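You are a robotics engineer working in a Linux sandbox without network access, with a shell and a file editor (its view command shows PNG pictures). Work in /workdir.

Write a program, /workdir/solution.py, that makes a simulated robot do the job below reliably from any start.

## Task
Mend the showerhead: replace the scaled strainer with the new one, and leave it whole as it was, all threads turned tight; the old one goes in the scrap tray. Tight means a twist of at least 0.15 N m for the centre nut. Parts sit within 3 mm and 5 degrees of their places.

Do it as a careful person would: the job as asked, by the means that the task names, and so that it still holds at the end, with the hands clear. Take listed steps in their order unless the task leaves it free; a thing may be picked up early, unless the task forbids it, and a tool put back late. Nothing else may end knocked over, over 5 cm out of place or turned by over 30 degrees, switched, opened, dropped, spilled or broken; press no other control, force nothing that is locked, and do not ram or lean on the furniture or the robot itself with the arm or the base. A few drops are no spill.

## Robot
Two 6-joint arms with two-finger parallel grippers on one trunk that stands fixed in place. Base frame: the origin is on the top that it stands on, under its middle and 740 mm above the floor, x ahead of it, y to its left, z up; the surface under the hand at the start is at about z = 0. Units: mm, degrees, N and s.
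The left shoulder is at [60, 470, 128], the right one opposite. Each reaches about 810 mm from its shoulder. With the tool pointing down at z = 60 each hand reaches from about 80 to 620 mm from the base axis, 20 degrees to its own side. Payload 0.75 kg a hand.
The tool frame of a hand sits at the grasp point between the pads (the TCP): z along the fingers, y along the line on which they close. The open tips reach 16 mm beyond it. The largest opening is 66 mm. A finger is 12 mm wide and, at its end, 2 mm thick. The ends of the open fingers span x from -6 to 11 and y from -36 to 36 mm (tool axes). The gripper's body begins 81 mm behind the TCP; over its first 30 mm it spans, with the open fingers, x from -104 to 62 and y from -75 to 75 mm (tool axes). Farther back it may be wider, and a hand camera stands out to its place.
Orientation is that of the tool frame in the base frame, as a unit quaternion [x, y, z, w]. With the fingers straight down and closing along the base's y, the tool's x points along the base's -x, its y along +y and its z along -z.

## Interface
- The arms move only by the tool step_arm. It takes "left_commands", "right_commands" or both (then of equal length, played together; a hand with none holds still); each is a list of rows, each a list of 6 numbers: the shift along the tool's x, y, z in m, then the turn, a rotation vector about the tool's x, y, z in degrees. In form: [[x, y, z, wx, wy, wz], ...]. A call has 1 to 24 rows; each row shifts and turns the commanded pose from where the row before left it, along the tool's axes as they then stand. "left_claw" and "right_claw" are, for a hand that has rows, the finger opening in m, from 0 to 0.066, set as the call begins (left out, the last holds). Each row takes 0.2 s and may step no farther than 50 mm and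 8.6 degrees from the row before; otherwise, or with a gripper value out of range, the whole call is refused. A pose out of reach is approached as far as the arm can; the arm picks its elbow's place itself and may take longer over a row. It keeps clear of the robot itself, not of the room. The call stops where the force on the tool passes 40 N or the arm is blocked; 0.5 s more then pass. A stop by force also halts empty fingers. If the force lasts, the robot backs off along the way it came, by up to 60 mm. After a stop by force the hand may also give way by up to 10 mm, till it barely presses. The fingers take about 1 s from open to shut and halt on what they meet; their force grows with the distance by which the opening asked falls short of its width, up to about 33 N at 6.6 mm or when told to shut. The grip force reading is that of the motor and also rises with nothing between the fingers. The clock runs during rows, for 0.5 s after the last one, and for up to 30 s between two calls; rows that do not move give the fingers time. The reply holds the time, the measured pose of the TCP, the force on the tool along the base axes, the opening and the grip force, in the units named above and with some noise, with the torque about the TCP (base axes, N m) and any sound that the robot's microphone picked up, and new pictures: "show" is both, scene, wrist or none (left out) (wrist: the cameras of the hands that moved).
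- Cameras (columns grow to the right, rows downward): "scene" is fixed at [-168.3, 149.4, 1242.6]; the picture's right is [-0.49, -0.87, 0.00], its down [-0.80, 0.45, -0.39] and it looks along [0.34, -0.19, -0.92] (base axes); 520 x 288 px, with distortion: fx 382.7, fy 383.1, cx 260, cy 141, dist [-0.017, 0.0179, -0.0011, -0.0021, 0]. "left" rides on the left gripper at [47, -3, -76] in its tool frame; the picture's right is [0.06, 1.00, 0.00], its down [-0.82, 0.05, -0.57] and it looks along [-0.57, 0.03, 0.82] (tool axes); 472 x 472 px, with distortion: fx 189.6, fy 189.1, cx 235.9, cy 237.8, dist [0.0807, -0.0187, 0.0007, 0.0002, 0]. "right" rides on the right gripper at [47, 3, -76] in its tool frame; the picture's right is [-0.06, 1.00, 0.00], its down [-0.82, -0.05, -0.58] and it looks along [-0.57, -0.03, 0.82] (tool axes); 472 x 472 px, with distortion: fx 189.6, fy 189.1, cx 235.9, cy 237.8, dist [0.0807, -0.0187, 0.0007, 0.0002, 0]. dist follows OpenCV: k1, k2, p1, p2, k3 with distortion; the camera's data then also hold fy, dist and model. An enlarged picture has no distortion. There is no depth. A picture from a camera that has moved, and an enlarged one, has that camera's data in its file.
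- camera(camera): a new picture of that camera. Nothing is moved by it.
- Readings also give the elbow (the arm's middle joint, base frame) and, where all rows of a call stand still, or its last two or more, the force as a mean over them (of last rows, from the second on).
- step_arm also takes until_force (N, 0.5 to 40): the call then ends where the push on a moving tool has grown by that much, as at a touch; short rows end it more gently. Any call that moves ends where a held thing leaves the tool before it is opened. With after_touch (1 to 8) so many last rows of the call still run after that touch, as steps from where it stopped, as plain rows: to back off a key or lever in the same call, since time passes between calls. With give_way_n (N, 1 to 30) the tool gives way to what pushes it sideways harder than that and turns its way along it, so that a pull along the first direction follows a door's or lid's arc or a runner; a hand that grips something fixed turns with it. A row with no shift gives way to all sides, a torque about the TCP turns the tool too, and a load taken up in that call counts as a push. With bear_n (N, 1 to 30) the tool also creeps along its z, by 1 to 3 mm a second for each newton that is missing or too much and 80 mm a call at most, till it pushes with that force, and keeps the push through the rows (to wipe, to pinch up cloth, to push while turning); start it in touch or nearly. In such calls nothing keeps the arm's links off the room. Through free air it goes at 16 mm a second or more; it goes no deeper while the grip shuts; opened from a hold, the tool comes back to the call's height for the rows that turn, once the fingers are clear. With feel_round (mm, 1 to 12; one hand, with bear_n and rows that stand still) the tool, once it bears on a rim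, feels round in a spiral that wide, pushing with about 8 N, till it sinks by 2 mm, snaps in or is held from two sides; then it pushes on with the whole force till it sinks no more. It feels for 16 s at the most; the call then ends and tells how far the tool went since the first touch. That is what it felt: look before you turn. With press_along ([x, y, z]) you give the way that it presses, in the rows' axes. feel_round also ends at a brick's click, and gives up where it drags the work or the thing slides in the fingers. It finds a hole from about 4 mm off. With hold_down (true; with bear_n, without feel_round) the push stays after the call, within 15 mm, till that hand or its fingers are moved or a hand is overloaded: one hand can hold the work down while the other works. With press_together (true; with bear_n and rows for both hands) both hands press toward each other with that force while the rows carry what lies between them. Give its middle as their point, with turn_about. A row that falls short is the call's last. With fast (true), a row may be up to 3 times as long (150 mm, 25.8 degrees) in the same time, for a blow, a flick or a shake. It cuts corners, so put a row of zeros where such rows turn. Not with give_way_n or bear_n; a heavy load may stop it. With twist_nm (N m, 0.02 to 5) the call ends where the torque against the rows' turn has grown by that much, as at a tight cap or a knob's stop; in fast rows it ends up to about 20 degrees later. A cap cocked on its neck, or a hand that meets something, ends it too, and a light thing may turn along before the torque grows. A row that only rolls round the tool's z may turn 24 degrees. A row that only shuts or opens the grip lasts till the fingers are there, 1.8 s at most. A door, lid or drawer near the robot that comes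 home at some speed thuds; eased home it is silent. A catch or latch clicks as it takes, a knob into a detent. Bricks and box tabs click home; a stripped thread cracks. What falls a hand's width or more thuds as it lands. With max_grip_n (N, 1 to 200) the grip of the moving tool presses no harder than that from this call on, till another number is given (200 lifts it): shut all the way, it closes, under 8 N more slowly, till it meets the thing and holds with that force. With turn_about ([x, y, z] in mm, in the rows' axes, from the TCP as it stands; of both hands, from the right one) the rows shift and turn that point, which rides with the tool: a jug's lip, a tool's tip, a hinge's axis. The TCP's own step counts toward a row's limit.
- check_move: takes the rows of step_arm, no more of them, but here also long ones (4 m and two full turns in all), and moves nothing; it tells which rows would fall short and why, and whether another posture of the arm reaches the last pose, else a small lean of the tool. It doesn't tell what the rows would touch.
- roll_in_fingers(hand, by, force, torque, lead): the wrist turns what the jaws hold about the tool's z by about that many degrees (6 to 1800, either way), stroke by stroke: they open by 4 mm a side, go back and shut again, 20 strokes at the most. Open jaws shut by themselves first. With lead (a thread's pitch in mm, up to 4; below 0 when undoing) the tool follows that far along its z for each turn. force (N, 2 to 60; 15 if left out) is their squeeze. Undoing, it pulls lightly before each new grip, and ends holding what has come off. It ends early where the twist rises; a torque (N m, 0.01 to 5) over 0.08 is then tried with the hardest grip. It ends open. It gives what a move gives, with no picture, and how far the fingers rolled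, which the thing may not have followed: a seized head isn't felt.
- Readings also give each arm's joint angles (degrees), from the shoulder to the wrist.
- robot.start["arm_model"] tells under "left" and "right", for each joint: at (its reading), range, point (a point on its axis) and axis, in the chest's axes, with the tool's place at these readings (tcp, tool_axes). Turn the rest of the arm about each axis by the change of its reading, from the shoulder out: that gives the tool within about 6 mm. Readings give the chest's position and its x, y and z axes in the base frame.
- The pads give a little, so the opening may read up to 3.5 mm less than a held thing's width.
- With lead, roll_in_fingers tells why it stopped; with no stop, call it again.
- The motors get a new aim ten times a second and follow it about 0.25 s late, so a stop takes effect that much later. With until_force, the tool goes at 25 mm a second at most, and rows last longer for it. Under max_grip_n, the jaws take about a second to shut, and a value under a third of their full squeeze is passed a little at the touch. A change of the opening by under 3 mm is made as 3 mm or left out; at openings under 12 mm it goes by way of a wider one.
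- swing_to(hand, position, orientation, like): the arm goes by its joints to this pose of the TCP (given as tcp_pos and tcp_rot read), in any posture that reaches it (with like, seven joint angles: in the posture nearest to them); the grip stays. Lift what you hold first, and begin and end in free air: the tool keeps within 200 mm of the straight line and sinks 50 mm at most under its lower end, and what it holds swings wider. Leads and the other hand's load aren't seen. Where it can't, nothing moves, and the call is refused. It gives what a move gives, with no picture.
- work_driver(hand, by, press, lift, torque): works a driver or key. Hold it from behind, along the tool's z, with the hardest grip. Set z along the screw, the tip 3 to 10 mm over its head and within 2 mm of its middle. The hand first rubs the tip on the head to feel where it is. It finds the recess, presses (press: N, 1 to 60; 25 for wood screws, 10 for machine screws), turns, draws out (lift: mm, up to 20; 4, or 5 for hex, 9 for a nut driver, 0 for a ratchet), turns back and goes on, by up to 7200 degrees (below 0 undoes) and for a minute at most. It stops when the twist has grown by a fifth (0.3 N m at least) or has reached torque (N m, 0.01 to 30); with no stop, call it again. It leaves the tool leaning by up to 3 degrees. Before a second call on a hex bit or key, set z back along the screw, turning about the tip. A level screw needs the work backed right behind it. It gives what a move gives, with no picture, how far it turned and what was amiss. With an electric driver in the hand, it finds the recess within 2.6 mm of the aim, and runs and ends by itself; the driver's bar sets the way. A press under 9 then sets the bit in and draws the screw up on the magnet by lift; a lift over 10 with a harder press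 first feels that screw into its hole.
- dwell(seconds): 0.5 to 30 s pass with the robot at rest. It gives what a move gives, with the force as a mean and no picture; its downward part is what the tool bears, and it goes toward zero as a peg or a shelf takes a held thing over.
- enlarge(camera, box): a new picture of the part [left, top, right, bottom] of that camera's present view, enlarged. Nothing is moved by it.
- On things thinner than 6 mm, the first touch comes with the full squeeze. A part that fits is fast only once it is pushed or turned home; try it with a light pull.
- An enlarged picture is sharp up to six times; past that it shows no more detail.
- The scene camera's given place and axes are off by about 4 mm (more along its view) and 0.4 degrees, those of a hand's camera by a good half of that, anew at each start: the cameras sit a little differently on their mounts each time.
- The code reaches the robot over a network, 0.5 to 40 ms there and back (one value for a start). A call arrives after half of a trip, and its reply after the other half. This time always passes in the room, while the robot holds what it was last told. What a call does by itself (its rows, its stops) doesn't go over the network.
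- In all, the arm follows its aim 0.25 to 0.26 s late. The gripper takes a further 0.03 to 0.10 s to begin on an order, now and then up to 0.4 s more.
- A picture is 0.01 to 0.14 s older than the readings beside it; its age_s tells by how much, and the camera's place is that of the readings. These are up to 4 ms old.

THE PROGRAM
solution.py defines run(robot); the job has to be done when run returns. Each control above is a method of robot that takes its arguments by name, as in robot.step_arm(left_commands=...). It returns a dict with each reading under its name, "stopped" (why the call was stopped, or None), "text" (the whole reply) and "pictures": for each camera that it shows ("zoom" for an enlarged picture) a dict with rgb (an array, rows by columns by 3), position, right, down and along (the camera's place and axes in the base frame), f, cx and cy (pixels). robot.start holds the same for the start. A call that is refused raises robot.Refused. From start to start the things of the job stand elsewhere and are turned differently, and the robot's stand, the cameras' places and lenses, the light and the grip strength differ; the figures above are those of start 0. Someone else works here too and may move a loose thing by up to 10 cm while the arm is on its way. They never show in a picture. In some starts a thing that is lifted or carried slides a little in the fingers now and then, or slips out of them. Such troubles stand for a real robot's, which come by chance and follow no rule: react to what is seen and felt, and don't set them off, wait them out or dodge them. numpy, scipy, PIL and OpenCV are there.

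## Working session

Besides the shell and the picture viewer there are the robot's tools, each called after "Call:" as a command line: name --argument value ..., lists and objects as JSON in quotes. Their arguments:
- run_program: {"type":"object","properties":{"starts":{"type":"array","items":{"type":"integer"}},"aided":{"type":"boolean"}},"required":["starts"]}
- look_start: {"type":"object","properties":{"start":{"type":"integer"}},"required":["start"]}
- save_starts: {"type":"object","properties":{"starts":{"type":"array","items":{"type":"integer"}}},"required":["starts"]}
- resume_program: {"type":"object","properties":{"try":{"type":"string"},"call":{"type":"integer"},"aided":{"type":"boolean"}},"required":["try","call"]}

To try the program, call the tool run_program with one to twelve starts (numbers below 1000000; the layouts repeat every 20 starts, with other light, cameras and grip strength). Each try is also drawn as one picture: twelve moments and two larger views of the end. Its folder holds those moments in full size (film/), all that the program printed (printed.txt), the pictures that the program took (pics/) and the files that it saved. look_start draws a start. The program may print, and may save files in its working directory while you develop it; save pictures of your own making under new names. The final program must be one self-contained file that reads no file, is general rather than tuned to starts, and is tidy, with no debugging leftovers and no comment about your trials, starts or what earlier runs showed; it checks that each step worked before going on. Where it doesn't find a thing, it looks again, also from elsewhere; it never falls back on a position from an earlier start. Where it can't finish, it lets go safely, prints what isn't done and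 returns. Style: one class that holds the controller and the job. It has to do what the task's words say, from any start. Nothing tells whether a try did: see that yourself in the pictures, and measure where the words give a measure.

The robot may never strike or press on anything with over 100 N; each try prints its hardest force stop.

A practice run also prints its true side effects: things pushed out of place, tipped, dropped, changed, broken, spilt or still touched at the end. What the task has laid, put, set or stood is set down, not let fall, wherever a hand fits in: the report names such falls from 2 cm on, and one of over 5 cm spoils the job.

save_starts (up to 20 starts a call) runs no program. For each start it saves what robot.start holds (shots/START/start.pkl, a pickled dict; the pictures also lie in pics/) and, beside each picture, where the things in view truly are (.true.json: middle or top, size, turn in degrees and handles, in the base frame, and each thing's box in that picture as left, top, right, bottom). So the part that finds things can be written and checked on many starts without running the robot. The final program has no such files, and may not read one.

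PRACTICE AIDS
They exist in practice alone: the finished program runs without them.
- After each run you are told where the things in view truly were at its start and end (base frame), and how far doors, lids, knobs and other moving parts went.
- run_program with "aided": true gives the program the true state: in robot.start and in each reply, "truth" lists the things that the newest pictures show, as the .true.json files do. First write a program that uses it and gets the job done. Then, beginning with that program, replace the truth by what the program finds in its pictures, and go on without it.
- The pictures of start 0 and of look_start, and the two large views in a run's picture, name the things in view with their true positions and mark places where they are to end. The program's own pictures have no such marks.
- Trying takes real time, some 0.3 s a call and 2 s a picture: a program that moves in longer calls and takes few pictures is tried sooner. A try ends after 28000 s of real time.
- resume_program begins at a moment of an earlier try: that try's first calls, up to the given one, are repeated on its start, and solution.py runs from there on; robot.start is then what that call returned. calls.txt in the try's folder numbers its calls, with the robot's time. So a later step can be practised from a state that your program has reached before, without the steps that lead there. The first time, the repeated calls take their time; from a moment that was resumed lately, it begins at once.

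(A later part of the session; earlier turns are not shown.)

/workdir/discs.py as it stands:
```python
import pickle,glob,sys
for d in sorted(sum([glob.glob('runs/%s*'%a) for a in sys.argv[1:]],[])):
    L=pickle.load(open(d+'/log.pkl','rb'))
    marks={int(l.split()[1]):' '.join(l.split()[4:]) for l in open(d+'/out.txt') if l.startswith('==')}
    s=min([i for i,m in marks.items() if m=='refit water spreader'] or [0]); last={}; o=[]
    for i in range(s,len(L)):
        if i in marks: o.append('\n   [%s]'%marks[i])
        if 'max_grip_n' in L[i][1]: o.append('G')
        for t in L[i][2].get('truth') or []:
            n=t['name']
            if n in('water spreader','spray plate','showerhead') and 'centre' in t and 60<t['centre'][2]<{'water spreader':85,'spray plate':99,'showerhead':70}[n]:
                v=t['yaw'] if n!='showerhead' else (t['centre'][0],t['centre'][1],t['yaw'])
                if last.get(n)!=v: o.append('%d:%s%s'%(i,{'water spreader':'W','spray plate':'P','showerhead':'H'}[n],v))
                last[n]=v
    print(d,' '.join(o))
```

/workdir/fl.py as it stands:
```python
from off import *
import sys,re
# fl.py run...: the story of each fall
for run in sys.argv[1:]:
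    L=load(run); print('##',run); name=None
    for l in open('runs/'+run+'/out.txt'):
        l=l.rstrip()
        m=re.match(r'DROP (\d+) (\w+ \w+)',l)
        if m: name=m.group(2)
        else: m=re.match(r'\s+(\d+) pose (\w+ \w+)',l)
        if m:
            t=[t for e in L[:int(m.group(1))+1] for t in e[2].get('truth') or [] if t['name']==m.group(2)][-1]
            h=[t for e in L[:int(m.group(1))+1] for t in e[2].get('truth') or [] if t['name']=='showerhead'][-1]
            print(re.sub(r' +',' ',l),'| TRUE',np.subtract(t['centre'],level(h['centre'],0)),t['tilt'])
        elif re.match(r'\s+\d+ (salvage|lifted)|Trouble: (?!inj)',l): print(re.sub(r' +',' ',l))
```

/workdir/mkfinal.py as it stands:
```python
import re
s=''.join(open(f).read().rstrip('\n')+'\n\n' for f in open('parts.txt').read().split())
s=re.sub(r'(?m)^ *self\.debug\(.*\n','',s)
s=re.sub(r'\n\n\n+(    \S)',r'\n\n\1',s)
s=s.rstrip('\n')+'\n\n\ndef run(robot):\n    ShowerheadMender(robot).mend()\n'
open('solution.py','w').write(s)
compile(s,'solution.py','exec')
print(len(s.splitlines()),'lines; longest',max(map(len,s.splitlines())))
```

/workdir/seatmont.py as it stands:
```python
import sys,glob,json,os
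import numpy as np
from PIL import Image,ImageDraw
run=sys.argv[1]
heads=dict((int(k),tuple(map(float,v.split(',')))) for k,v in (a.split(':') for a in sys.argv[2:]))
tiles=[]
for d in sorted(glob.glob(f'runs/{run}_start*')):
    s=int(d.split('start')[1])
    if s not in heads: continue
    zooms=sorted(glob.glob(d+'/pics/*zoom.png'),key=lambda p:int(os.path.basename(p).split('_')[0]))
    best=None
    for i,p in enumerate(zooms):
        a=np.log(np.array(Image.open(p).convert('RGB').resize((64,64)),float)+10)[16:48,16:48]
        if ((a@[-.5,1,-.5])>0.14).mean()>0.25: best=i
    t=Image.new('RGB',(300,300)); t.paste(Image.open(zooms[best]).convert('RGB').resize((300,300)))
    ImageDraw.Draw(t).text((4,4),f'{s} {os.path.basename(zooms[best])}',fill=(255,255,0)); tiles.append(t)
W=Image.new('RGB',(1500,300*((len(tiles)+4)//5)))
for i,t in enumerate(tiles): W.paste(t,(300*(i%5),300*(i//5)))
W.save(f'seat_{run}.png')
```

Call:
run_program --starts '[208,203,148,207,122,53]' --aided true

```text
start 208: the program ran to its end; ended at 1302 s after 894 calls; force stops 0; side effects: none; picture: runs/073_start208/film.png
truly, at the start (base frame, mm): new strainer middle [460.0, 299.0, 18.0], turned -125.0 degrees; spray plate middle [365.0, 10.0, 97.0], turned -90.0 degrees; centre nut middle [365.0, 10.0, 112.0], turned -90.0 degrees; scrap tray top [445.0, -190.0, 15.0], turned -90.0 degrees; showerhead middle [365.0, 10.0, 63.0], turned -90.0 degrees; scrap tray middle [445.0, -190.0, 24.0], turned -90.0 degrees; showerhead work board middle [375.0, 10.0, 6.0], turned -90.0 degrees; showerhead leaflet middle [655.0, -93.0, 133.0], turned -90.0 degrees
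truly, at the end (base frame, mm): water spreader middle [362.0, 11.0, 83.0], turned -88.0 degrees; spray plate middle [362.0, 11.0, 97.0], turned -91.0 degrees; centre nut middle [362.0, 11.0, 112.0], turned 2.0 degrees; scaled strainer middle [442.0, -190.0, 22.0], turned 15.0 degrees; scrap tray top [445.0, -190.0, 15.0], turned -90.0 degrees; scrap tray middle [445.0, -190.0, 24.0], turned -90.0 degrees
220 remove unscrew : stopped in row 14 (left hand): the held thing left the tool; the commanded pose is now the measured one
526 refit spun slip_on travel move glide follow : stopped in row 10 (left hand): the held thing left the tool; the commanded pose is now the measured one
The showerhead is mended.

start 203: the program ran to its end; ended at 1084 s after 758 calls; force stops 0; side effects: none; picture: runs/073_start203/film.png
truly, at the start (base frame, mm): new strainer middle [321.0, 81.0, 18.0], turned 136.0 degrees; spray plate middle [315.0, -40.0, 97.0], turned -90.0 degrees; centre nut middle [315.0, -40.0, 112.0], turned -90.0 degrees; scrap tray top [395.0, -240.0, 15.0], turned -90.0 degrees; showerhead middle [315.0, -40.0, 63.0], turned -90.0 degrees; scrap tray middle [395.0, -240.0, 24.0], turned -90.0 degrees; showerhead work board middle [325.0, -40.0, 6.0], turned -90.0 degrees; showerhead leaflet middle [600.0, -71.0, 133.0], turned -91.0 degrees
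truly, at the end (base frame, mm): new strainer middle [315.0, -41.0, 70.0], turned -77.0 degrees; spray plate middle [314.0, -40.0, 97.0], turned -90.0 degrees; centre nut middle [315.0, -40.0, 112.0], turned 166.0 degrees; scaled strainer middle [393.0, -239.0, 22.0], turned -144.0 degrees; scrap tray top [395.0, -240.0, 15.0], turned -90.0 degrees; scrap tray middle [395.0, -240.0, 24.0], turned -90.0 degrees
256 remove set_down travel move glide follow : stopped in row 1 (right hand): the held thing left the tool; the commanded pose is now the measured one
The showerhead is mended.

start 148: the program ran to its end; ended at 1293 s after 869 calls; force stops 0; side effects: none; picture: runs/073_start148/film.png
truly, at the start (base frame, mm): new strainer middle [460.0, 299.0, 18.0], turned -125.0 degrees; spray plate middle [365.0, 10.0, 97.0], turned -90.0 degrees; centre nut middle [365.0, 10.0, 112.0], turned -90.0 degrees; scrap tray top [445.0, -190.0, 15.0], turned -90.0 degrees; showerhead middle [365.0, 10.0, 63.0], turned -90.0 degrees; showerhead work board middle [375.0, 10.0, 6.0], turned -90.0 degrees; scrap tray middle [445.0, -190.0, 24.0], turned -90.0 degrees; showerhead leaflet middle [655.0, -93.0, 133.0], turned -90.0 degrees
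truly, at the end (base frame, mm): new strainer middle [365.0, 10.0, 70.0], turned -129.0 degrees; water spreader middle [364.0, 9.0, 83.0], turned -90.0 degrees; spray plate middle [365.0, 10.0, 97.0], turned -92.0 degrees; centre nut middle [365.0, 10.0, 112.0], turned -90.0 degrees; scaled strainer middle [442.0, -192.0, 22.0], turned 19.0 degrees; scrap tray top [445.0, -190.0, 15.0], turned -90.0 degrees; scrap tray middle [445.0, -190.0, 24.0], turned -90.0 degrees
The showerhead is mended.

start 207: the program ran to its end; ended at 1006 s after 706 calls; force stops 0; side effects: none; picture: runs/073_start207/film.png
truly, at the start (base frame, mm): new strainer middle [344.0, 105.0, 18.0], turned -176.0 degrees; spray plate middle [365.0, 10.0, 97.0], turned -90.0 degrees; centre nut middle [365.0, 10.0, 112.0], turned -90.0 degrees; scrap tray top [445.0, -190.0, 15.0], turned -90.0 degrees; showerhead middle [365.0, 10.0, 63.0], turned -90.0 degrees; scrap tray middle [445.0, -190.0, 24.0], turned -90.0 degrees; showerhead work board middle [375.0, 10.0, 6.0], turned -90.0 degrees; showerhead leaflet middle [641.0, -10.0, 133.0], turned -89.0 degrees
truly, at the end (base frame, mm): new strainer middle [365.0, 11.0, 70.0], turned 46.0 degrees; water spreader middle [365.0, 10.0, 83.0], turned -89.0 degrees; spray plate middle [364.0, 10.0, 97.0], turned -90.0 degrees; centre nut middle [365.0, 10.0, 112.0], turned -114.0 degrees; scaled strainer middle [443.0, -191.0, 22.0], turned 19.0 degrees; scrap tray top [445.0, -190.0, 15.0], turned -90.0 degrees; scrap tray middle [445.0, -190.0, 24.0], turned -90.0 degrees
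The showerhead is mended.

start 122: the program ran to its end; ended at 1065 s after 728 calls; force stops 0; side effects: none; picture: runs/073_start122/film.png
truly, at the start (base frame, mm): new strainer middle [344.0, 132.0, 18.0], turned -56.0 degrees; spray plate middle [265.0, -40.0, 97.0], turned -90.0 degrees; centre nut middle [265.0, -40.0, 112.0], turned -90.0 degrees; scrap tray top [345.0, -240.0, 15.0], turned -90.0 degrees; scrap tray middle [345.0, -240.0, 24.0], turned -90.0 degrees; showerhead middle [265.0, -40.0, 63.0], turned -90.0 degrees; showerhead work board middle [275.0, -40.0, 6.0], turned -90.0 degrees; showerhead leaflet middle [547.0, 11.0, 133.0], turned -92.0 degrees
truly, at the end (base frame, mm): new strainer middle [266.0, -41.0, 70.0], turned 71.0 degrees; spray plate middle [266.0, -40.0, 97.0], turned -92.0 degrees; centre nut middle [266.0, -41.0, 112.0], turned 169.0 degrees; scaled strainer middle [343.0, -239.0, 22.0], turned -131.0 degrees; scrap tray top [345.0, -239.0, 15.0], turned -90.0 degrees; scrap tray middle [345.0, -239.0, 24.0], turned -90.0 degrees; showerhead middle [266.0, -41.0, 63.0], turned -92.0 degrees
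The showerhead is mended.

start 53: the program ran to its end; ended at 993 s after 681 calls; force stops 0; side effects: none; picture: runs/073_start53/film.png
truly, at the start (base frame, mm): new strainer middle [440.0, 136.0, 18.0], turned -94.0 degrees; spray plate middle [315.0, 110.0, 97.0], turned -90.0 degrees; centre nut middle [315.0, 110.0, 112.0], turned -90.0 degrees; scrap tray top [395.0, -90.0, 15.0], turned -90.0 degrees; showerhead middle [315.0, 110.0, 63.0], turned -90.0 degrees; scrap tray middle [395.0, -90.0, 24.0], turned -90.0 degrees; showerhead work board middle [325.0, 110.0, 6.0], turned -90.0 degrees; showerhead leaflet middle [594.0, 113.0, 133.0], turned -89.0 degrees
truly, at the end (base frame, mm): new strainer middle [315.0, 109.0, 70.0], turned -18.0 degrees; water spreader middle [315.0, 109.0, 83.0], turned -90.0 degrees; spray plate middle [315.0, 110.0, 97.0], turned -90.0 degrees; centre nut middle [315.0, 109.0, 112.0], turned 94.0 degrees; scaled strainer middle [394.0, -92.0, 22.0], turned -148.0 degrees; scrap tray top [395.0, -90.0, 15.0], turned -90.0 degrees; showerhead middle [315.0, 109.0, 63.0], turned -90.0 degrees; showerhead work board middle [325.0, 109.0, 6.0], turned -90.0 degrees; scrap tray middle [395.0, -90.0, 24.0], turned -90.0 degrees
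The showerhead is mended.
```

```bash
cd /workdir && python3 discs.py 073 | grep -v -E "check_tray|withdraw"; grep -h "twist of" runs/073*/out.txt; python3 fl.py 073 2>&1 | tail -12
```

```text
runs/073_start122 
   [refit water spreader] 366:H(265.0, -40.0, -90.0) G 399:W-95.0 G 416:W-90.0 
   [refit spray plate] G 447:P-84.0 449:P-85.0 G 466:W-91.0 466:P-90.0 
   [refit_nut] G G G G 555:H(265.0, -40.0, -91.0) 556:W-92.0 G G 606:P-91.0 606:H(265.0, -41.0, -91.0) 607:H(266.0, -41.0, -91.0) G G G G 713:H(266.0, -41.0, -92.0) 715:W-93.0 718:P-92.0 
runs/073_start148 
   [refit water spreader] 447:H(365.0, 10.0, -90.0) G 484:W-93.0 G 500:W-89.0 
   [refit spray plate] G 533:P-83.0 G 548:P-80.0 551:P-90.0 
   [refit_nut] G G G G G G G 694:H(365.0, 11.0, -90.0) 695:W-90.0 695:H(365.0, 10.0, -90.0) G G 738:H(364.0, 10.0, -90.0) 744:P-91.0 G G G G G G 850:H(365.0, 10.0, -90.0) 859:P-92.0 
runs/073_start203 
   [refit water spreader] 381:H(315.0, -40.0, -90.0) G 427:W-100.0 G 438:W-99.0 441:W-91.0 
   [refit spray plate] G 488:P-84.0 490:P-85.0 G 504:P-86.0 507:P-89.0 508:P-90.0 
   [refit_nut] G G G G G G G G G 
runs/073_start207 
   [refit water spreader] 371:H(365.0, 10.0, -90.0) G 402:W-94.0 G 413:W-87.0 416:W-89.0 
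   [refit spray plate] G 452:P-78.0 G 462:W-90.0 462:P-85.0 466:P-90.0 467:P-89.0 
   [refit_nut] G G G G G 575:W-89.0 575:P-90.0 G G G G G 
runs/073_start208 
   [refit water spreader] 451:H(364.0, 8.0, -87.0) G 485:W-92.0 G 504:W-87.0 
   [refit spray plate] G G 592:P-84.0 593:W-86.0 593:P-85.0 G G 609:W-87.0 609:P-86.0 G G 626:P-90.0 
   [refit_nut] G G G G G G G G G G 785:H(363.0, 8.0, -87.0) 792:H(363.0, 9.0, -87.0) 793:H(363.0, 8.0, -87.0) G G 820:H(363.0, 9.0, -87.0) 822:H(363.0, 8.0, -87.0) 823:H(363.0, 9.0, -87.0) 838:W-88.0 838:P-91.0 838:H(363.0, 10.0, -88.0) 841:W-87.0 841:P-90.0 841:H(362.0, 10.0, -87.0) 842:H(362.0, 11.0, -88.0) G G G 882:W-88.0 883:P-91.0 
runs/073_start53 
   [refit water spreader] 358:H(315.0, 110.0, -90.0) G 390:W-94.0 G 404:W-90.0 
   [refit spray plate] G 437:P-84.0 G 448:W-89.0 448:P-78.0 451:P-90.0 
   [refit_nut] G 491:H(315.0, 109.0, -90.0) G G G 535:W-90.0 G G G G G G 
The centre nut takes a twist of 0.34 N m.
The centre nut takes a twist of -0.01 N m.
The centre nut takes a twist of 0.29 N m.
The centre nut takes a twist of 0.27 N m.
The centre nut takes a twist of 0.23 N m.
The centre nut takes a twist of 0.27 N m.
The centre nut takes a twist of 0.29 N m.
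## 073
Traceback (most recent call last):
  File "/workdir/fl.py", line 6, in <module>
    for l in open('runs/'+run+'/out.txt'):
             ~~~~^^^^^^^^^^^^^^^^^^^^^^^^
FileNotFoundError: [Errno 2] No such file or directory: 'runs/073/out.txt'
```

```bash
cd /workdir && cp v070/p_job.py p_job.py && sed -n 440,508p runs/071_start208/calls.txt | tr '\n' ';'; for s in 208 203; do python3 fl.py 073_start$s; done; cat > solution.py <<'E'
def run(robot):
    seen = {}
    for reply in [robot.start] + [robot.camera(camera=camera) for camera in ("scene", "left", "right")]:
        for thing in reply.get("truth") or []:
            seen[str(thing.get("name"))] = thing
    for name, thing in seen.items():
        if name in ("water spreader", "spray plate", "showerhead", "new strainer"):
            print(name, thing["centre"], thing["yaw"], thing["tilt"])
E
```

```text
440 673.9 s step_arm;441 674.8 s step_arm;442 675.5 s step_arm;443 676.9 s step_arm;444 679.8 s step_arm;445 682.5 s step_arm;446 682.5 s enlarge;447 682.6 s enlarge;448 683.9 s step_arm;449 685.3 s step_arm;450 685.3 s enlarge;451 688.3 s step_arm;452 690.6 s step_arm;453 690.6 s enlarge;454 692.2 s step_arm;455 692.2 s enlarge;456 694.5 s step_arm;457 696.4 s step_arm;458 698.5 s step_arm;459 699.2 s step_arm;460 700.7 s step_arm;461 701.5 s step_arm;462 703.2 s step_arm;463 703.2 s enlarge;464 706.2 s step_arm;465 708.5 s step_arm;466 708.5 s enlarge;467 710.3 s step_arm;468 710.3 s enlarge;469 712.3 s step_arm;470 714.2 s step_arm;471 716.1 s step_arm;472 718.1 s step_arm;473 720.0 s step_arm;474 721.9 s step_arm;475 723.8 s step_arm;476 725.7 s step_arm;477 727.6 s step_arm;478 729.6 s step_arm;479 730.5 s step_arm;480 730.5 s enlarge;481 732.5 s step_arm;482 733.4 s step_arm;483 734.1 s step_arm;484 735.4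 s step_arm;485 738.0 s step_arm;486 739.3 s step_arm;487 739.3 s enlarge;488 739.3 s enlarge;489 740.6 s step_arm;490 742.7 s step_arm;491 744.6 s step_arm;492 745.3 s step_arm;493 746.8 s step_arm;494 748.1 s step_arm;495 750.1 s step_arm;496 750.8 s step_arm;497 752.3 s step_arm;498 753.0 s step_arm;499 753.0 s enlarge;500 755.2 s step_arm;501 756.0 s step_arm;502 757.1 s step_arm;503 759.8 s step_arm;504 761.1 s step_arm;505 761.1 s enlarge;506 761.2 s enlarge;507 762.6 s step_arm;508 762.6 s enlarge;## 073_start208
Trouble: stopped in row 14 (left hand): the held thing left the tool; the commanded pose is now the measured one.
Trouble: stopped in row 10 (left hand): the held thing left the tool; the commanded pose is now the measured one.
 559 pose spray plate [304. 100. 31.] 5 0.72 True [305.02 104.05 12.2 ] [ 0.01 -0.02 1. ] | TRUE [-54.  95.  18.] 0
## 073_start203
Trouble: stopped in row 1 (right hand): the held thing left the tool; the commanded pose is now the measured one.
```

Call:
resume_program --try "071_start208" --call 488 --aided true

```text
start 208: the program ran to its end; ended at 739 s after 3 calls; force stops 0; side effects: none; picture: runs/074_start208/film.png
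truly, at the start (base frame, mm): new strainer middle [460.0, 299.0, 18.0], turned -125.0 degrees; spray plate middle [365.0, 10.0, 97.0], turned -90.0 degrees; centre nut middle [365.0, 10.0, 112.0], turned -90.0 degrees; scrap tray top [445.0, -190.0, 15.0], turned -90.0 degrees; showerhead middle [365.0, 10.0, 63.0], turned -90.0 degrees; scrap tray middle [445.0, -190.0, 24.0], turned -90.0 degrees; showerhead work board middle [375.0, 10.0, 6.0], turned -90.0 degrees; showerhead leaflet middle [655.0, -93.0, 133.0], turned -90.0 degrees
truly, at the end (base frame, mm): spray plate middle [365.0, 10.0, 97.0], turned -86.0 degrees; centre nut middle [366.0, 191.0, 20.0], turned 71.0 degrees; scaled strainer middle [442.0, -191.0, 22.0], turned 16.0 degrees; scrap tray top [445.0, -190.0, 15.0], turned -90.0 degrees; showerhead middle [365.0, 10.0, 63.0], turned -90.0 degrees; showerhead work board middle [375.0, 10.0, 6.0], turned -90.0 degrees; scrap tray middle [445.0, -190.0, 24.0], turned -90.0 degrees; showerhead leaflet middle [655.0, -93.0, 133.0], turned -90.0 degrees
new strainer [364.0, 11.0, 70.0] -128.0 0
spray plate [365.0, 10.0, 97.0] -86.0 0
showerhead [365.0, 10.0, 63.0] -90.0 0
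```

Call:
resume_program --try "071_start208" --call 508 --aided true

```text
start 208: the program ran to its end; ended at 763 s after 3 calls; force stops 0; side effects: none; picture: runs/075_start208/film.png
truly, at the start (base frame, mm): new strainer middle [460.0, 299.0, 18.0], turned -125.0 degrees; spray plate middle [365.0, 10.0, 97.0], turned -90.0 degrees; centre nut middle [365.0, 10.0, 112.0], turned -90.0 degrees; scrap tray top [445.0, -190.0, 15.0], turned -90.0 degrees; showerhead middle [365.0, 10.0, 63.0], turned -90.0 degrees; scrap tray middle [445.0, -190.0, 24.0], turned -90.0 degrees; showerhead work board middle [375.0, 10.0, 6.0], turned -90.0 degrees; showerhead leaflet middle [655.0, -93.0, 133.0], turned -90.0 degrees
truly, at the end (base frame, mm): spray plate middle [365.0, 11.0, 97.0], turned -90.0 degrees; centre nut middle [366.0, 191.0, 20.0], turned 71.0 degrees; scaled strainer middle [442.0, -191.0, 22.0], turned 16.0 degrees; scrap tray top [445.0, -190.0, 15.0], turned -90.0 degrees; showerhead middle [365.0, 10.0, 63.0], turned -90.0 degrees; showerhead work board middle [375.0, 10.0, 6.0], turned -90.0 degrees; scrap tray middle [445.0, -190.0, 24.0], turned -90.0 degrees; showerhead leaflet middle [655.0, -93.0, 133.0], turned -90.0 degrees
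spray plate [365.0, 11.0, 97.0] -90.0 0
showerhead [365.0, 10.0, 63.0] -90.0 0
```

```bash
cd /workdir && cat > solution.py <<'E'
def run(robot):
    seen = {}
    moves = [[0, 0, -0.01, 0, 0, 0]] + [[0, 0, 0, 0, 0, 12]] * 3 + [[0, 0, 0, 0, 0, -12]] * 6 + [[0, 0, 0, 0, 0, 12]] * 3 \
        + [[0.008, 0.003, -0.004, 0, 0, 0]] * 8
    for row in moves:
        for thing in robot.step_arm(left_commands=[row] * 3, show="both").get("truth") or []:
            seen[str(thing.get("name"))] = thing
        if "water spreader" in seen:
            break
    for name, thing in seen.items():
        if name in ("water spreader", "spray plate", "showerhead", "new strainer"):
            print(name, thing["centre"], thing["yaw"], thing["tilt"])
E
```

```text
(no output)
```

Call:
resume_program --try "071_start208" --call 508 --aided true

```text
start 208: the program ran to its end; ended at 787 s after 21 calls; force stops 0; side effects: none; picture: runs/076_start208/film.png
truly, at the start (base frame, mm): new strainer middle [460.0, 299.0, 18.0], turned -125.0 degrees; spray plate middle [365.0, 10.0, 97.0], turned -90.0 degrees; centre nut middle [365.0, 10.0, 112.0], turned -90.0 degrees; scrap tray top [445.0, -190.0, 15.0], turned -90.0 degrees; showerhead middle [365.0, 10.0, 63.0], turned -90.0 degrees; scrap tray middle [445.0, -190.0, 24.0], turned -90.0 degrees; showerhead work board middle [375.0, 10.0, 6.0], turned -90.0 degrees; showerhead leaflet middle [655.0, -93.0, 133.0], turned -90.0 degrees
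truly, at the end (base frame, mm): spray plate middle [365.0, 11.0, 97.0], turned -90.0 degrees; centre nut middle [366.0, 191.0, 20.0], turned 71.0 degrees; scaled strainer middle [442.0, -191.0, 22.0], turned 16.0 degrees; scrap tray top [445.0, -190.0, 15.0], turned -90.0 degrees; showerhead middle [365.0, 10.0, 63.0], turned -90.0 degrees; showerhead work board middle [375.0, 10.0, 6.0], turned -90.0 degrees; scrap tray middle [445.0, -190.0, 24.0], turned -90.0 degrees
spray plate [365.0, 11.0, 97.0] -90.0 0
showerhead [365.0, 10.0, 63.0] -90.0 0
```

Call:
resume_program --try "071_start208" --call 488 --aided true

```text
start 208: the program ran to its end; ended at 764 s after 21 calls; force stops 0; side effects: none; picture: runs/077_start208/film.png
truly, at the start (base frame, mm): new strainer middle [460.0, 299.0, 18.0], turned -125.0 degrees; spray plate middle [365.0, 10.0, 97.0], turned -90.0 degrees; centre nut middle [365.0, 10.0, 112.0], turned -90.0 degrees; scrap tray top [445.0, -190.0, 15.0], turned -90.0 degrees; showerhead middle [365.0, 10.0, 63.0], turned -90.0 degrees; scrap tray middle [445.0, -190.0, 24.0], turned -90.0 degrees; showerhead work board middle [375.0, 10.0, 6.0], turned -90.0 degrees; showerhead leaflet middle [655.0, -93.0, 133.0], turned -90.0 degrees
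truly, at the end (base frame, mm): spray plate middle [365.0, 10.0, 97.0], turned -86.0 degrees; centre nut middle [366.0, 191.0, 20.0], turned 71.0 degrees; scaled strainer middle [442.0, -191.0, 22.0], turned 16.0 degrees; scrap tray top [445.0, -190.0, 15.0], turned -90.0 degrees; showerhead middle [365.0, 10.0, 63.0], turned -90.0 degrees; showerhead work board middle [375.0, 10.0, 6.0], turned -90.0 degrees; scrap tray middle [445.0, -190.0, 24.0], turned -90.0 degrees
spray plate [365.0, 10.0, 97.0] -86.0 0
showerhead [365.0, 10.0, 63.0] -90.0 0
```

```bash
cd /workdir && cat > solution.py <<'E'
import numpy as np
from scipy.spatial.transform import Rotation
def run(robot):
    seen, state = {}, robot.start
    moves = [("left", (0, 0, 50))] + [("left", (-15, 40, 8))] * 8 + [("right", (8, 30, 0))] * 8 + [("right", (-20, 0, 10))] * 4
    for hand, shift in moves:
        row = list(Rotation.from_quat(state[hand + "_tcp_rot"]).inv().apply(shift) / 3000) + [0, 0, 0]
        state = robot.step_arm(**{hand + "_commands": [row] * 3}, show="both")
        for thing in state.get("truth") or []:
            seen[str(thing.get("name"))] = thing
        if "water spreader" in seen:
            break
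    for name, thing in seen.items():
        if name in ("water spreader", "spray plate", "showerhead", "new strainer"):
            print(name, thing["centre"], thing["yaw"], thing["tilt"])
E
```

```text
(no output)
```

Call:
resume_program --try "071_start208" --call 488 --aided true

```text
start 208: the program ran to its end; ended at 763 s after 21 calls; force stops 0; side effects: none; picture: runs/078_start208/film.png
truly, at the start (base frame, mm): new strainer middle [460.0, 299.0, 18.0], turned -125.0 degrees; spray plate middle [365.0, 10.0, 97.0], turned -90.0 degrees; centre nut middle [365.0, 10.0, 112.0], turned -90.0 degrees; scrap tray top [445.0, -190.0, 15.0], turned -90.0 degrees; showerhead middle [365.0, 10.0, 63.0], turned -90.0 degrees; scrap tray middle [445.0, -190.0, 24.0], turned -90.0 degrees; showerhead work board middle [375.0, 10.0, 6.0], turned -90.0 degrees; showerhead leaflet middle [655.0, -93.0, 133.0], turned -90.0 degrees
truly, at the end (base frame, mm): spray plate middle [365.0, 10.0, 97.0], turned -86.0 degrees; centre nut middle [366.0, 191.0, 20.0], turned 71.0 degrees; scaled strainer middle [442.0, -191.0, 22.0], turned 16.0 degrees; scrap tray top [445.0, -190.0, 15.0], turned -90.0 degrees; scrap tray middle [445.0, -190.0, 24.0], turned -90.0 degrees; showerhead middle [365.0, 10.0, 63.0], turned -90.0 degrees; showerhead work board middle [375.0, 10.0, 6.0], turned -90.0 degrees
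spray plate [365.0, 10.0, 97.0] -86.0 0
showerhead [365.0, 10.0, 63.0] -90.0 0
```

Call:
resume_program --try "071_start208" --call 508 --aided true

```text
start 208: the program ran to its end; ended at 787 s after 21 calls; force stops 0; side effects: none; picture: runs/079_start208/film.png
truly, at the start (base frame, mm): new strainer middle [460.0, 299.0, 18.0], turned -125.0 degrees; spray plate middle [365.0, 10.0, 97.0], turned -90.0 degrees; centre nut middle [365.0, 10.0, 112.0], turned -90.0 degrees; scrap tray top [445.0, -190.0, 15.0], turned -90.0 degrees; showerhead middle [365.0, 10.0, 63.0], turned -90.0 degrees; scrap tray middle [445.0, -190.0, 24.0], turned -90.0 degrees; showerhead work board middle [375.0, 10.0, 6.0], turned -90.0 degrees; showerhead leaflet middle [655.0, -93.0, 133.0], turned -90.0 degrees
truly, at the end (base frame, mm): spray plate middle [365.0, 11.0, 97.0], turned -90.0 degrees; centre nut middle [366.0, 191.0, 20.0], turned 71.0 degrees; scaled strainer middle [442.0, -191.0, 22.0], turned 16.0 degrees; scrap tray top [445.0, -190.0, 15.0], turned -90.0 degrees; scrap tray middle [445.0, -190.0, 24.0], turned -90.0 degrees; showerhead middle [365.0, 10.0, 63.0], turned -90.0 degrees; showerhead work board middle [375.0, 10.0, 6.0], turned -90.0 degrees
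spray plate [365.0, 11.0, 97.0] -90.0 0
showerhead [365.0, 10.0, 63.0] -90.0 0
```

```bash
cd /workdir && python3 mkfinal.py && cmp solution.py v070/solution.py && echo same
H="200:265,-40 201:315,10 202:265,-40 203:315,-40 204:365,-40 205:315,-90 206:265,-40 207:365,10 208:365,10 209:215,60"
python3 endmont.py 071 $H; python3 seatmont.py 071 $H
```

```text
1521 lines; longest 120
same
```

View /workdir/end_071.png

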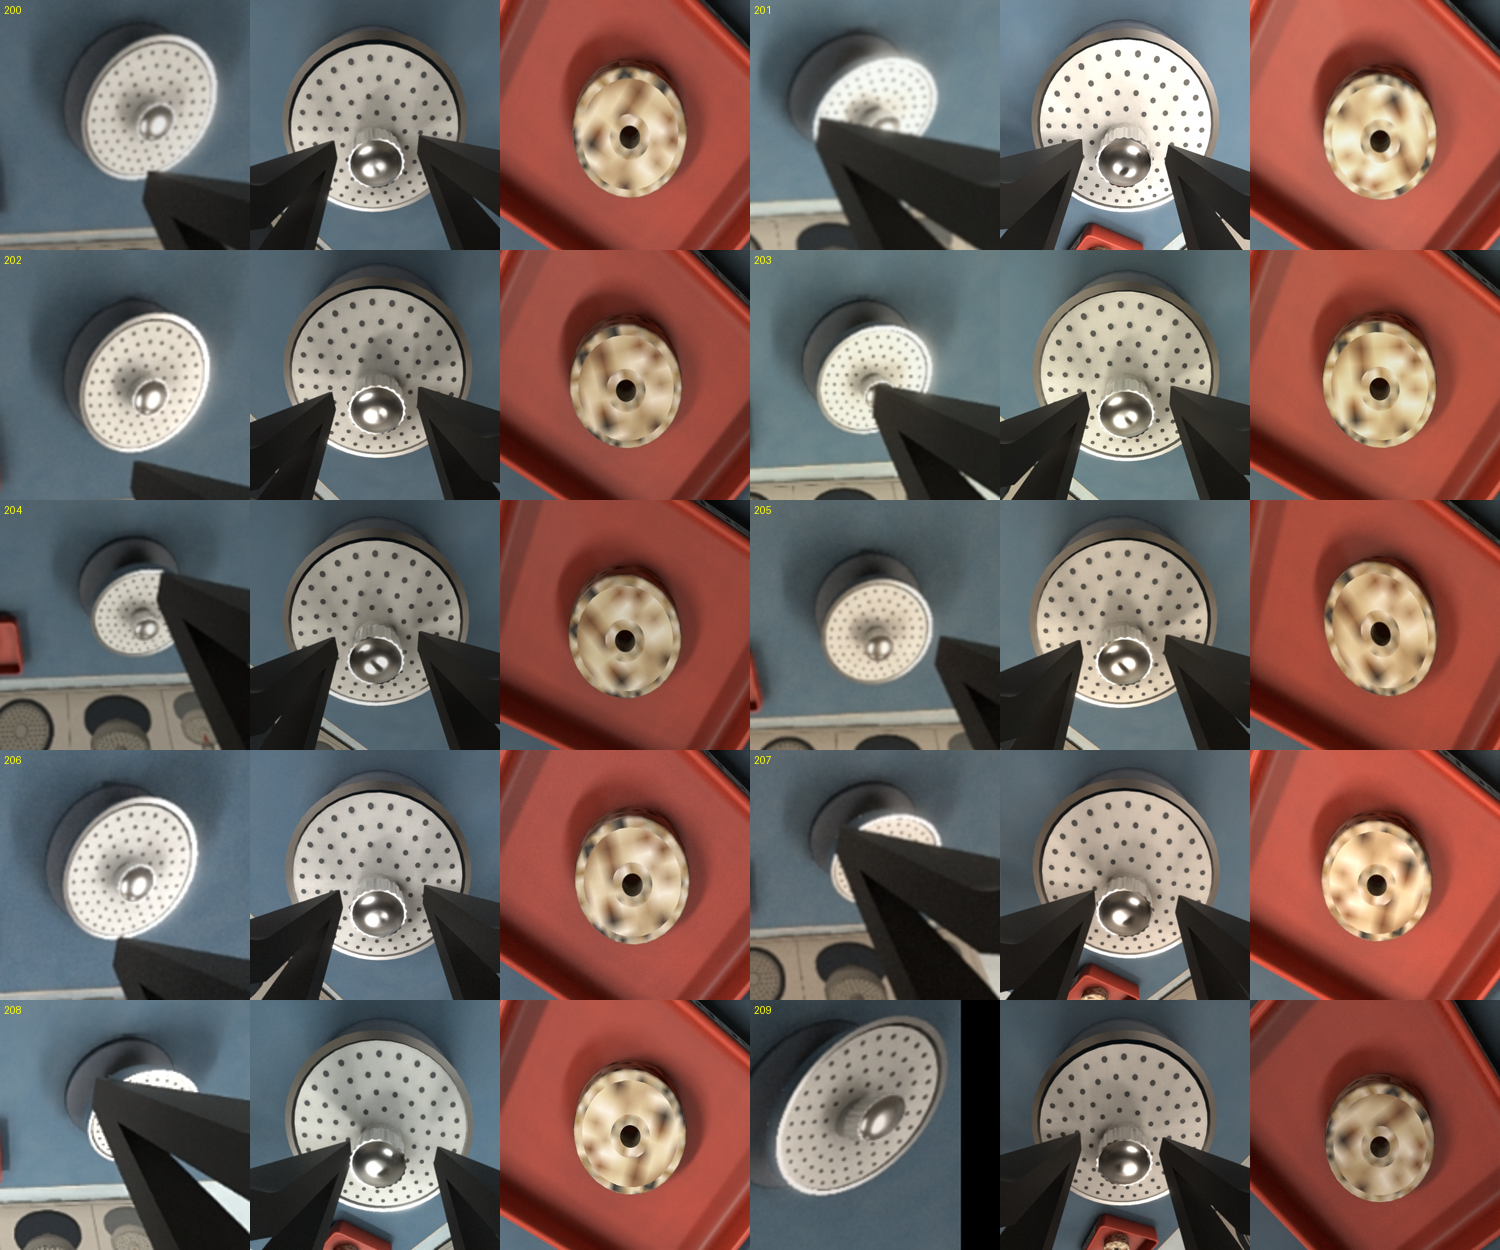

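View /workdir/seat_071.png

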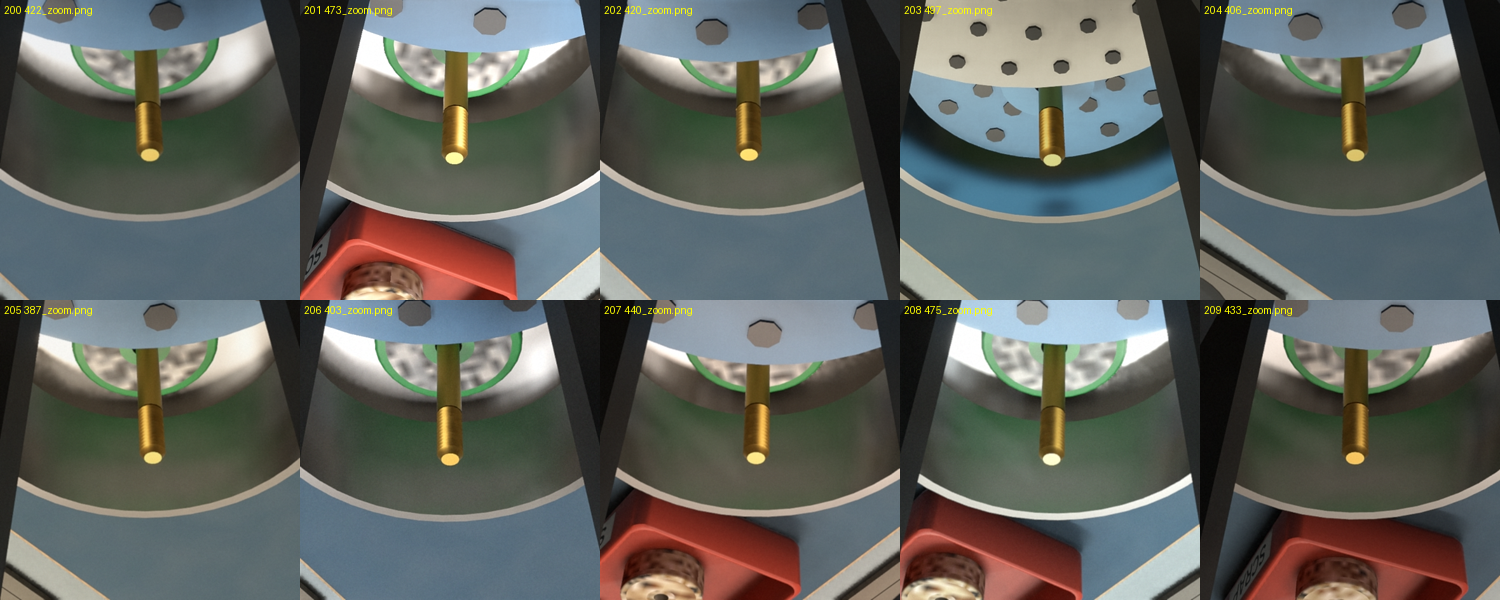

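Call:
run_program --starts '[210,211,212,213,214,215,216,217,223,228]'

```text
start 210: the program ran to its end; ended at 991 s after 678 calls; force stops 0; side effects: none; picture: runs/080_start210/film.png
truly, at the start (base frame, mm): new strainer middle [413.0, 215.0, 18.0], turned 99.0 degrees; spray plate middle [315.0, 60.0, 97.0], turned -90.0 degrees; centre nut middle [315.0, 60.0, 112.0], turned -90.0 degrees; scrap tray top [395.0, -140.0, 15.0], turned -90.0 degrees; showerhead middle [315.0, 60.0, 63.0], turned -90.0 degrees; scrap tray middle [395.0, -140.0, 24.0], turned -90.0 degrees; showerhead work board middle [325.0, 60.0, 6.0], turned -90.0 degrees; showerhead leaflet middle [587.0, 42.0, 133.0], turned -90.0 degrees
truly, at the end (base frame, mm): new strainer middle [314.0, 60.0, 70.0], turned 91.0 degrees; water spreader middle [315.0, 61.0, 83.0], turned -90.0 degrees; spray plate middle [314.0, 60.0, 97.0], turned -90.0 degrees; centre nut middle [315.0, 60.0, 112.0], turned -180.0 degrees; scaled strainer middle [393.0, -143.0, 22.0], turned 174.0 degrees; scrap tray top [395.0, -140.0, 15.0], turned -90.0 degrees; scrap tray middle [395.0, -140.0, 24.0], turned -90.0 degrees; showerhead middle [315.0, 60.0, 63.0], turned -90.0 degrees
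Trouble: stopped in row 17 (left hand): the held thing left the tool; the commanded pose is now the measured one.
The centre nut takes a twist of 0.30 N m.
The showerhead is mended.

start 211: the program ran to its end; ended at 1011 s after 702 calls; force stops 0; side effects: none; picture: runs/080_start211/film.png
truly, at the start (base frame, mm): new strainer middle [422.0, 123.0, 18.0], turned 82.0 degrees; spray plate middle [315.0, 10.0, 97.0], turned -90.0 degrees; centre nut middle [315.0, 10.0, 112.0], turned -90.0 degrees; scrap tray top [395.0, -190.0, 15.0], turned -90.0 degrees; showerhead middle [315.0, 10.0, 63.0], turned -90.0 degrees; showerhead work board middle [325.0, 10.0, 6.0], turned -90.0 degrees; scrap tray middle [395.0, -190.0, 24.0], turned -90.0 degrees; showerhead leaflet middle [598.0, -29.0, 133.0], turned -89.0 degrees
truly, at the end (base frame, mm): new strainer middle [315.0, 11.0, 70.0], turned 93.0 degrees; water spreader middle [316.0, 11.0, 83.0], turned -89.0 degrees; spray plate middle [316.0, 11.0, 97.0], turned -88.0 degrees; centre nut middle [316.0, 10.0, 112.0], turned 1.0 degrees; scaled strainer middle [391.0, -190.0, 22.0], turned 47.0 degrees; scrap tray top [395.0, -190.0, 15.0], turned -90.0 degrees; scrap tray middle [395.0, -190.0, 24.0], turned -90.0 degrees
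Trouble: the new strainer is not where it was.
The centre nut takes a twist of 0.28 N m.
The showerhead is mended.

start 212: the program ran to its end; ended at 994 s after 702 calls; force stops 0; side effects: none; picture: runs/080_start212/film.png
truly, at the start (base frame, mm): new strainer middle [255.0, 116.0, 18.0], turned 151.0 degrees; spray plate middle [315.0, 10.0, 97.0], turned -90.0 degrees; centre nut middle [315.0, 10.0, 112.0], turned -90.0 degrees; scrap tray top [395.0, -190.0, 15.0], turned -90.0 degrees; showerhead middle [315.0, 10.0, 63.0], turned -90.0 degrees; scrap tray middle [395.0, -190.0, 24.0], turned -90.0 degrees; showerhead work board middle [325.0, 10.0, 6.0], turned -90.0 degrees; showerhead leaflet middle [591.0, 88.0, 133.0], turned -89.0 degrees
truly, at the end (base frame, mm): new strainer middle [315.0, 11.0, 70.0], turned -166.0 degrees; water spreader middle [315.0, 10.0, 83.0], turned -89.0 degrees; spray plate middle [314.0, 11.0, 97.0], turned -92.0 degrees; centre nut middle [314.0, 10.0, 112.0], turned 101.0 degrees; scaled strainer middle [392.0, -192.0, 22.0], turned 31.0 degrees; scrap tray top [395.0, -190.0, 15.0], turned -90.0 degrees; scrap tray middle [395.0, -190.0, 24.0], turned -90.0 degrees
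The centre nut takes a twist of 0.10 N m.
The centre nut takes a twist of 0.32 N m.
The showerhead is mended.

start 213: the program ran to its end; ended at 1045 s after 713 calls; force stops 1, the hardest at 96 N; side effects: none; picture: runs/080_start213/film.png
truly, at the start (base frame, mm): new strainer middle [440.0, 136.0, 18.0], turned -94.0 degrees; spray plate middle [315.0, 110.0, 97.0], turned -90.0 degrees; centre nut middle [315.0, 110.0, 112.0], turned -90.0 degrees; scrap tray top [395.0, -90.0, 15.0], turned -90.0 degrees; showerhead middle [315.0, 110.0, 63.0], turned -90.0 degrees; showerhead work board middle [325.0, 110.0, 6.0], turned -90.0 degrees; scrap tray middle [395.0, -90.0, 24.0], turned -90.0 degrees; showerhead leaflet middle [594.0, 113.0, 133.0], turned -89.0 degrees
truly, at the end (base frame, mm): new strainer middle [319.0, 112.0, 70.0], turned -20.0 degrees; water spreader middle [318.0, 112.0, 83.0], turned -90.0 degrees; spray plate middle [319.0, 113.0, 97.0], turned -90.0 degrees; centre nut middle [318.0, 112.0, 112.0], turned -176.0 degrees; scaled strainer middle [396.0, -88.0, 22.0], turned -148.0 degrees; scrap tray top [397.0, -89.0, 15.0], turned -90.0 degrees; showerhead middle [318.0, 112.0, 63.0], turned -91.0 degrees; showerhead work board middle [328.0, 112.0, 6.0], turned -90.0 degrees; scrap tray middle [397.0, -89.0, 24.0], turned -90.0 degrees
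Trouble: stopped in row 12 (left hand): the held thing left the tool; the commanded pose is now the measured one.
Trouble: stopped in row 12 (left hand): the held thing left the tool; the commanded pose is now the measured one.
Trouble: the fingers missed the water spreader.
The centre nut takes a twist of 0.28 N m.
The showerhead is mended.

start 214: the program ran to its end; ended at 1020 s after 695 calls; force stops 0; side effects: none; picture: runs/080_start214/film.png
truly, at the start (base frame, mm): new strainer middle [492.0, 150.0, 18.0], turned -160.0 degrees; spray plate middle [365.0, 110.0, 97.0], turned -90.0 degrees; centre nut middle [365.0, 110.0, 112.0], turned -90.0 degrees; scrap tray top [445.0, -90.0, 15.0], turned -90.0 degrees; showerhead middle [365.0, 110.0, 63.0], turned -90.0 degrees; scrap tray middle [445.0, -90.0, 24.0], turned -90.0 degrees; showerhead work board middle [375.0, 110.0, 6.0], turned -90.0 degrees; showerhead leaflet middle [647.0, 122.0, 133.0], turned -91.0 degrees
truly, at the end (base frame, mm): new strainer middle [365.0, 110.0, 70.0], turned -84.0 degrees; water spreader middle [366.0, 109.0, 83.0], turned -90.0 degrees; spray plate middle [365.0, 109.0, 97.0], turned -90.0 degrees; centre nut middle [365.0, 109.0, 112.0], turned 146.0 degrees; scaled strainer middle [443.0, -91.0, 22.0], turned 173.0 degrees; scrap tray top [445.0, -90.0, 15.0], turned -90.0 degrees; showerhead middle [365.0, 109.0, 63.0], turned -90.0 degrees; showerhead work board middle [375.0, 110.0, 6.0], turned -90.0 degrees
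The centre nut takes a twist of 0.29 N m.
The showerhead is mended.

start 215: the program ran to its end; ended at 1008 s after 705 calls; force stops 0; side effects: none; picture: runs/080_start215/film.png
truly, at the start (base frame, mm): new strainer middle [398.0, 227.0, 18.0], turned -11.0 degrees; spray plate middle [365.0, -40.0, 97.0], turned -90.0 degrees; centre nut middle [365.0, -40.0, 112.0], turned -90.0 degrees; scrap tray top [445.0, -240.0, 15.0], turned -90.0 degrees; showerhead middle [365.0, -40.0, 63.0], turned -90.0 degrees; showerhead work board middle [375.0, -40.0, 6.0], turned -90.0 degrees; scrap tray middle [445.0, -240.0, 24.0], turned -90.0 degrees; showerhead leaflet middle [647.0, 19.0, 133.0], turned -91.0 degrees
truly, at the end (base frame, mm): water spreader middle [365.0, -40.0, 83.0], turned -92.0 degrees; spray plate middle [364.0, -40.0, 97.0], turned -91.0 degrees; centre nut middle [365.0, -40.0, 112.0], turned 158.0 degrees; scaled strainer middle [444.0, -237.0, 22.0], turned -113.0 degrees; scrap tray top [445.0, -240.0, 15.0], turned -90.0 degrees; scrap tray middle [445.0, -240.0, 24.0], turned -90.0 degrees
Trouble: stopped in row 12 (right hand): the held thing left the tool; the commanded pose is now the measured one.
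The centre nut takes a twist of 0.30 N m.
The showerhead is mended.

start 216: the program ran to its end; ended at 978 s after 680 calls; force stops 0; side effects: none; picture: runs/080_start216/film.png
truly, at the start (base frame, mm): new strainer middle [383.0, 141.0, 18.0], turned 106.0 degrees; spray plate middle [365.0, -90.0, 97.0], turned -90.0 degrees; centre nut middle [365.0, -90.0, 112.0], turned -90.0 degrees; scrap tray top [445.0, -290.0, 15.0], turned -90.0 degrees; showerhead middle [365.0, -90.0, 63.0], turned -90.0 degrees; showerhead work board middle [375.0, -90.0, 6.0], turned -90.0 degrees; scrap tray middle [445.0, -290.0, 24.0], turned -90.0 degrees; showerhead leaflet middle [644.0, -128.0, 133.0], turned -88.0 degrees
truly, at the end (base frame, mm): new strainer middle [365.0, -91.0, 70.0], turned 64.0 degrees; spray plate middle [366.0, -91.0, 97.0], turned -92.0 degrees; centre nut middle [365.0, -91.0, 112.0], turned 155.0 degrees; scaled strainer middle [443.0, -290.0, 22.0], turned -133.0 degrees; scrap tray top [445.0, -290.0, 15.0], turned -90.0 degrees; scrap tray middle [445.0, -290.0, 24.0], turned -90.0 degrees; showerhead middle [365.0, -91.0, 63.0], turned -91.0 degrees; showerhead work board middle [375.0, -90.0, 6.0], turned -90.0 degrees
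The centre nut takes a twist of 0.27 N m.
The showerhead is mended.

start 217: the program ran to its end; ended at 933 s after 660 calls; force stops 0; side effects: none; picture: runs/080_start217/film.png
truly, at the start (base frame, mm): new strainer middle [308.0, 227.0, 18.0], turned -94.0 degrees; spray plate middle [365.0, 110.0, 97.0], turned -90.0 degrees; centre nut middle [365.0, 110.0, 112.0], turned -90.0 degrees; scrap tray top [445.0, -90.0, 15.0], turned -90.0 degrees; scrap tray middle [445.0, -90.0, 24.0], turned -90.0 degrees; showerhead middle [365.0, 110.0, 63.0], turned -90.0 degrees; showerhead work board middle [375.0, 110.0, 6.0], turned -90.0 degrees; showerhead leaflet middle [650.0, 104.0, 133.0], turned -89.0 degrees
truly, at the end (base frame, mm): new strainer middle [364.0, 110.0, 70.0], turned -115.0 degrees; water spreader middle [365.0, 109.0, 83.0], turned -90.0 degrees; spray plate middle [366.0, 110.0, 97.0], turned -91.0 degrees; centre nut middle [365.0, 110.0, 112.0], turned 170.0 degrees; scaled strainer middle [443.0, -92.0, 22.0], turned 172.0 degrees; scrap tray top [445.0, -90.0, 15.0], turned -90.0 degrees; showerhead middle [365.0, 110.0, 63.0], turned -90.0 degrees; showerhead work board middle [375.0, 110.0, 6.0], turned -90.0 degrees
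The centre nut takes a twist of 0.30 N m.
The showerhead is mended.

start 223: the program ran to its end; ended at 899 s after 667 calls; force stops 0; side effects: none; picture: runs/080_start223/film.png
truly, at the start (base frame, mm): new strainer middle [321.0, 81.0, 18.0], turned 136.0 degrees; spray plate middle [315.0, -40.0, 97.0], turned -90.0 degrees; centre nut middle [315.0, -40.0, 112.0], turned -90.0 degrees; scrap tray top [395.0, -240.0, 15.0], turned -90.0 degrees; showerhead middle [315.0, -40.0, 63.0], turned -90.0 degrees; scrap tray middle [395.0, -240.0, 24.0], turned -90.0 degrees; showerhead work board middle [325.0, -40.0, 6.0], turned -90.0 degrees; showerhead leaflet middle [600.0, -71.0, 133.0], turned -91.0 degrees
truly, at the end (base frame, mm): new strainer middle [316.0, -43.0, 70.0], turned -75.0 degrees; spray plate middle [316.0, -42.0, 97.0], turned -95.0 degrees; centre nut middle [316.0, -42.0, 112.0], turned 162.0 degrees; scaled strainer middle [393.0, -241.0, 22.0], turned -144.0 degrees; scrap tray top [395.0, -240.0, 15.0], turned -90.0 degrees; scrap tray middle [395.0, -240.0, 24.0], turned -90.0 degrees
The centre nut takes a twist of 0.00 N m.
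The centre nut takes a twist of 0.27 N m.
The showerhead is mended.

start 228: the program ran to its end; ended at 991 s after 701 calls; force stops 0; side effects: none; picture: runs/080_start228/film.png
truly, at the start (base frame, mm): new strainer middle [460.0, 299.0, 18.0], turned -125.0 degrees; spray plate middle [365.0, 10.0, 97.0], turned -90.0 degrees; centre nut middle [365.0, 10.0, 112.0], turned -90.0 degrees; scrap tray top [445.0, -190.0, 15.0], turned -90.0 degrees; showerhead middle [365.0, 10.0, 63.0], turned -90.0 degrees; showerhead work board middle [375.0, 10.0, 6.0], turned -90.0 degrees; scrap tray middle [445.0, -190.0, 24.0], turned -90.0 degrees; showerhead leaflet middle [655.0, -93.0, 133.0], turned -90.0 degrees
truly, at the end (base frame, mm): new strainer middle [365.0, 11.0, 70.0], turned -129.0 degrees; water spreader middle [365.0, 10.0, 83.0], turned -90.0 degrees; spray plate middle [365.0, 10.0, 97.0], turned -89.0 degrees; centre nut middle [365.0, 10.0, 112.0], turned 92.0 degrees; scaled strainer middle [442.0, -191.0, 22.0], turned 19.0 degrees; scrap tray top [445.0, -190.0, 15.0], turned -90.0 degrees; scrap tray middle [445.0, -190.0, 24.0], turned -90.0 degrees
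The centre nut takes a twist of 0.28 N m.
The showerhead is mended.
```

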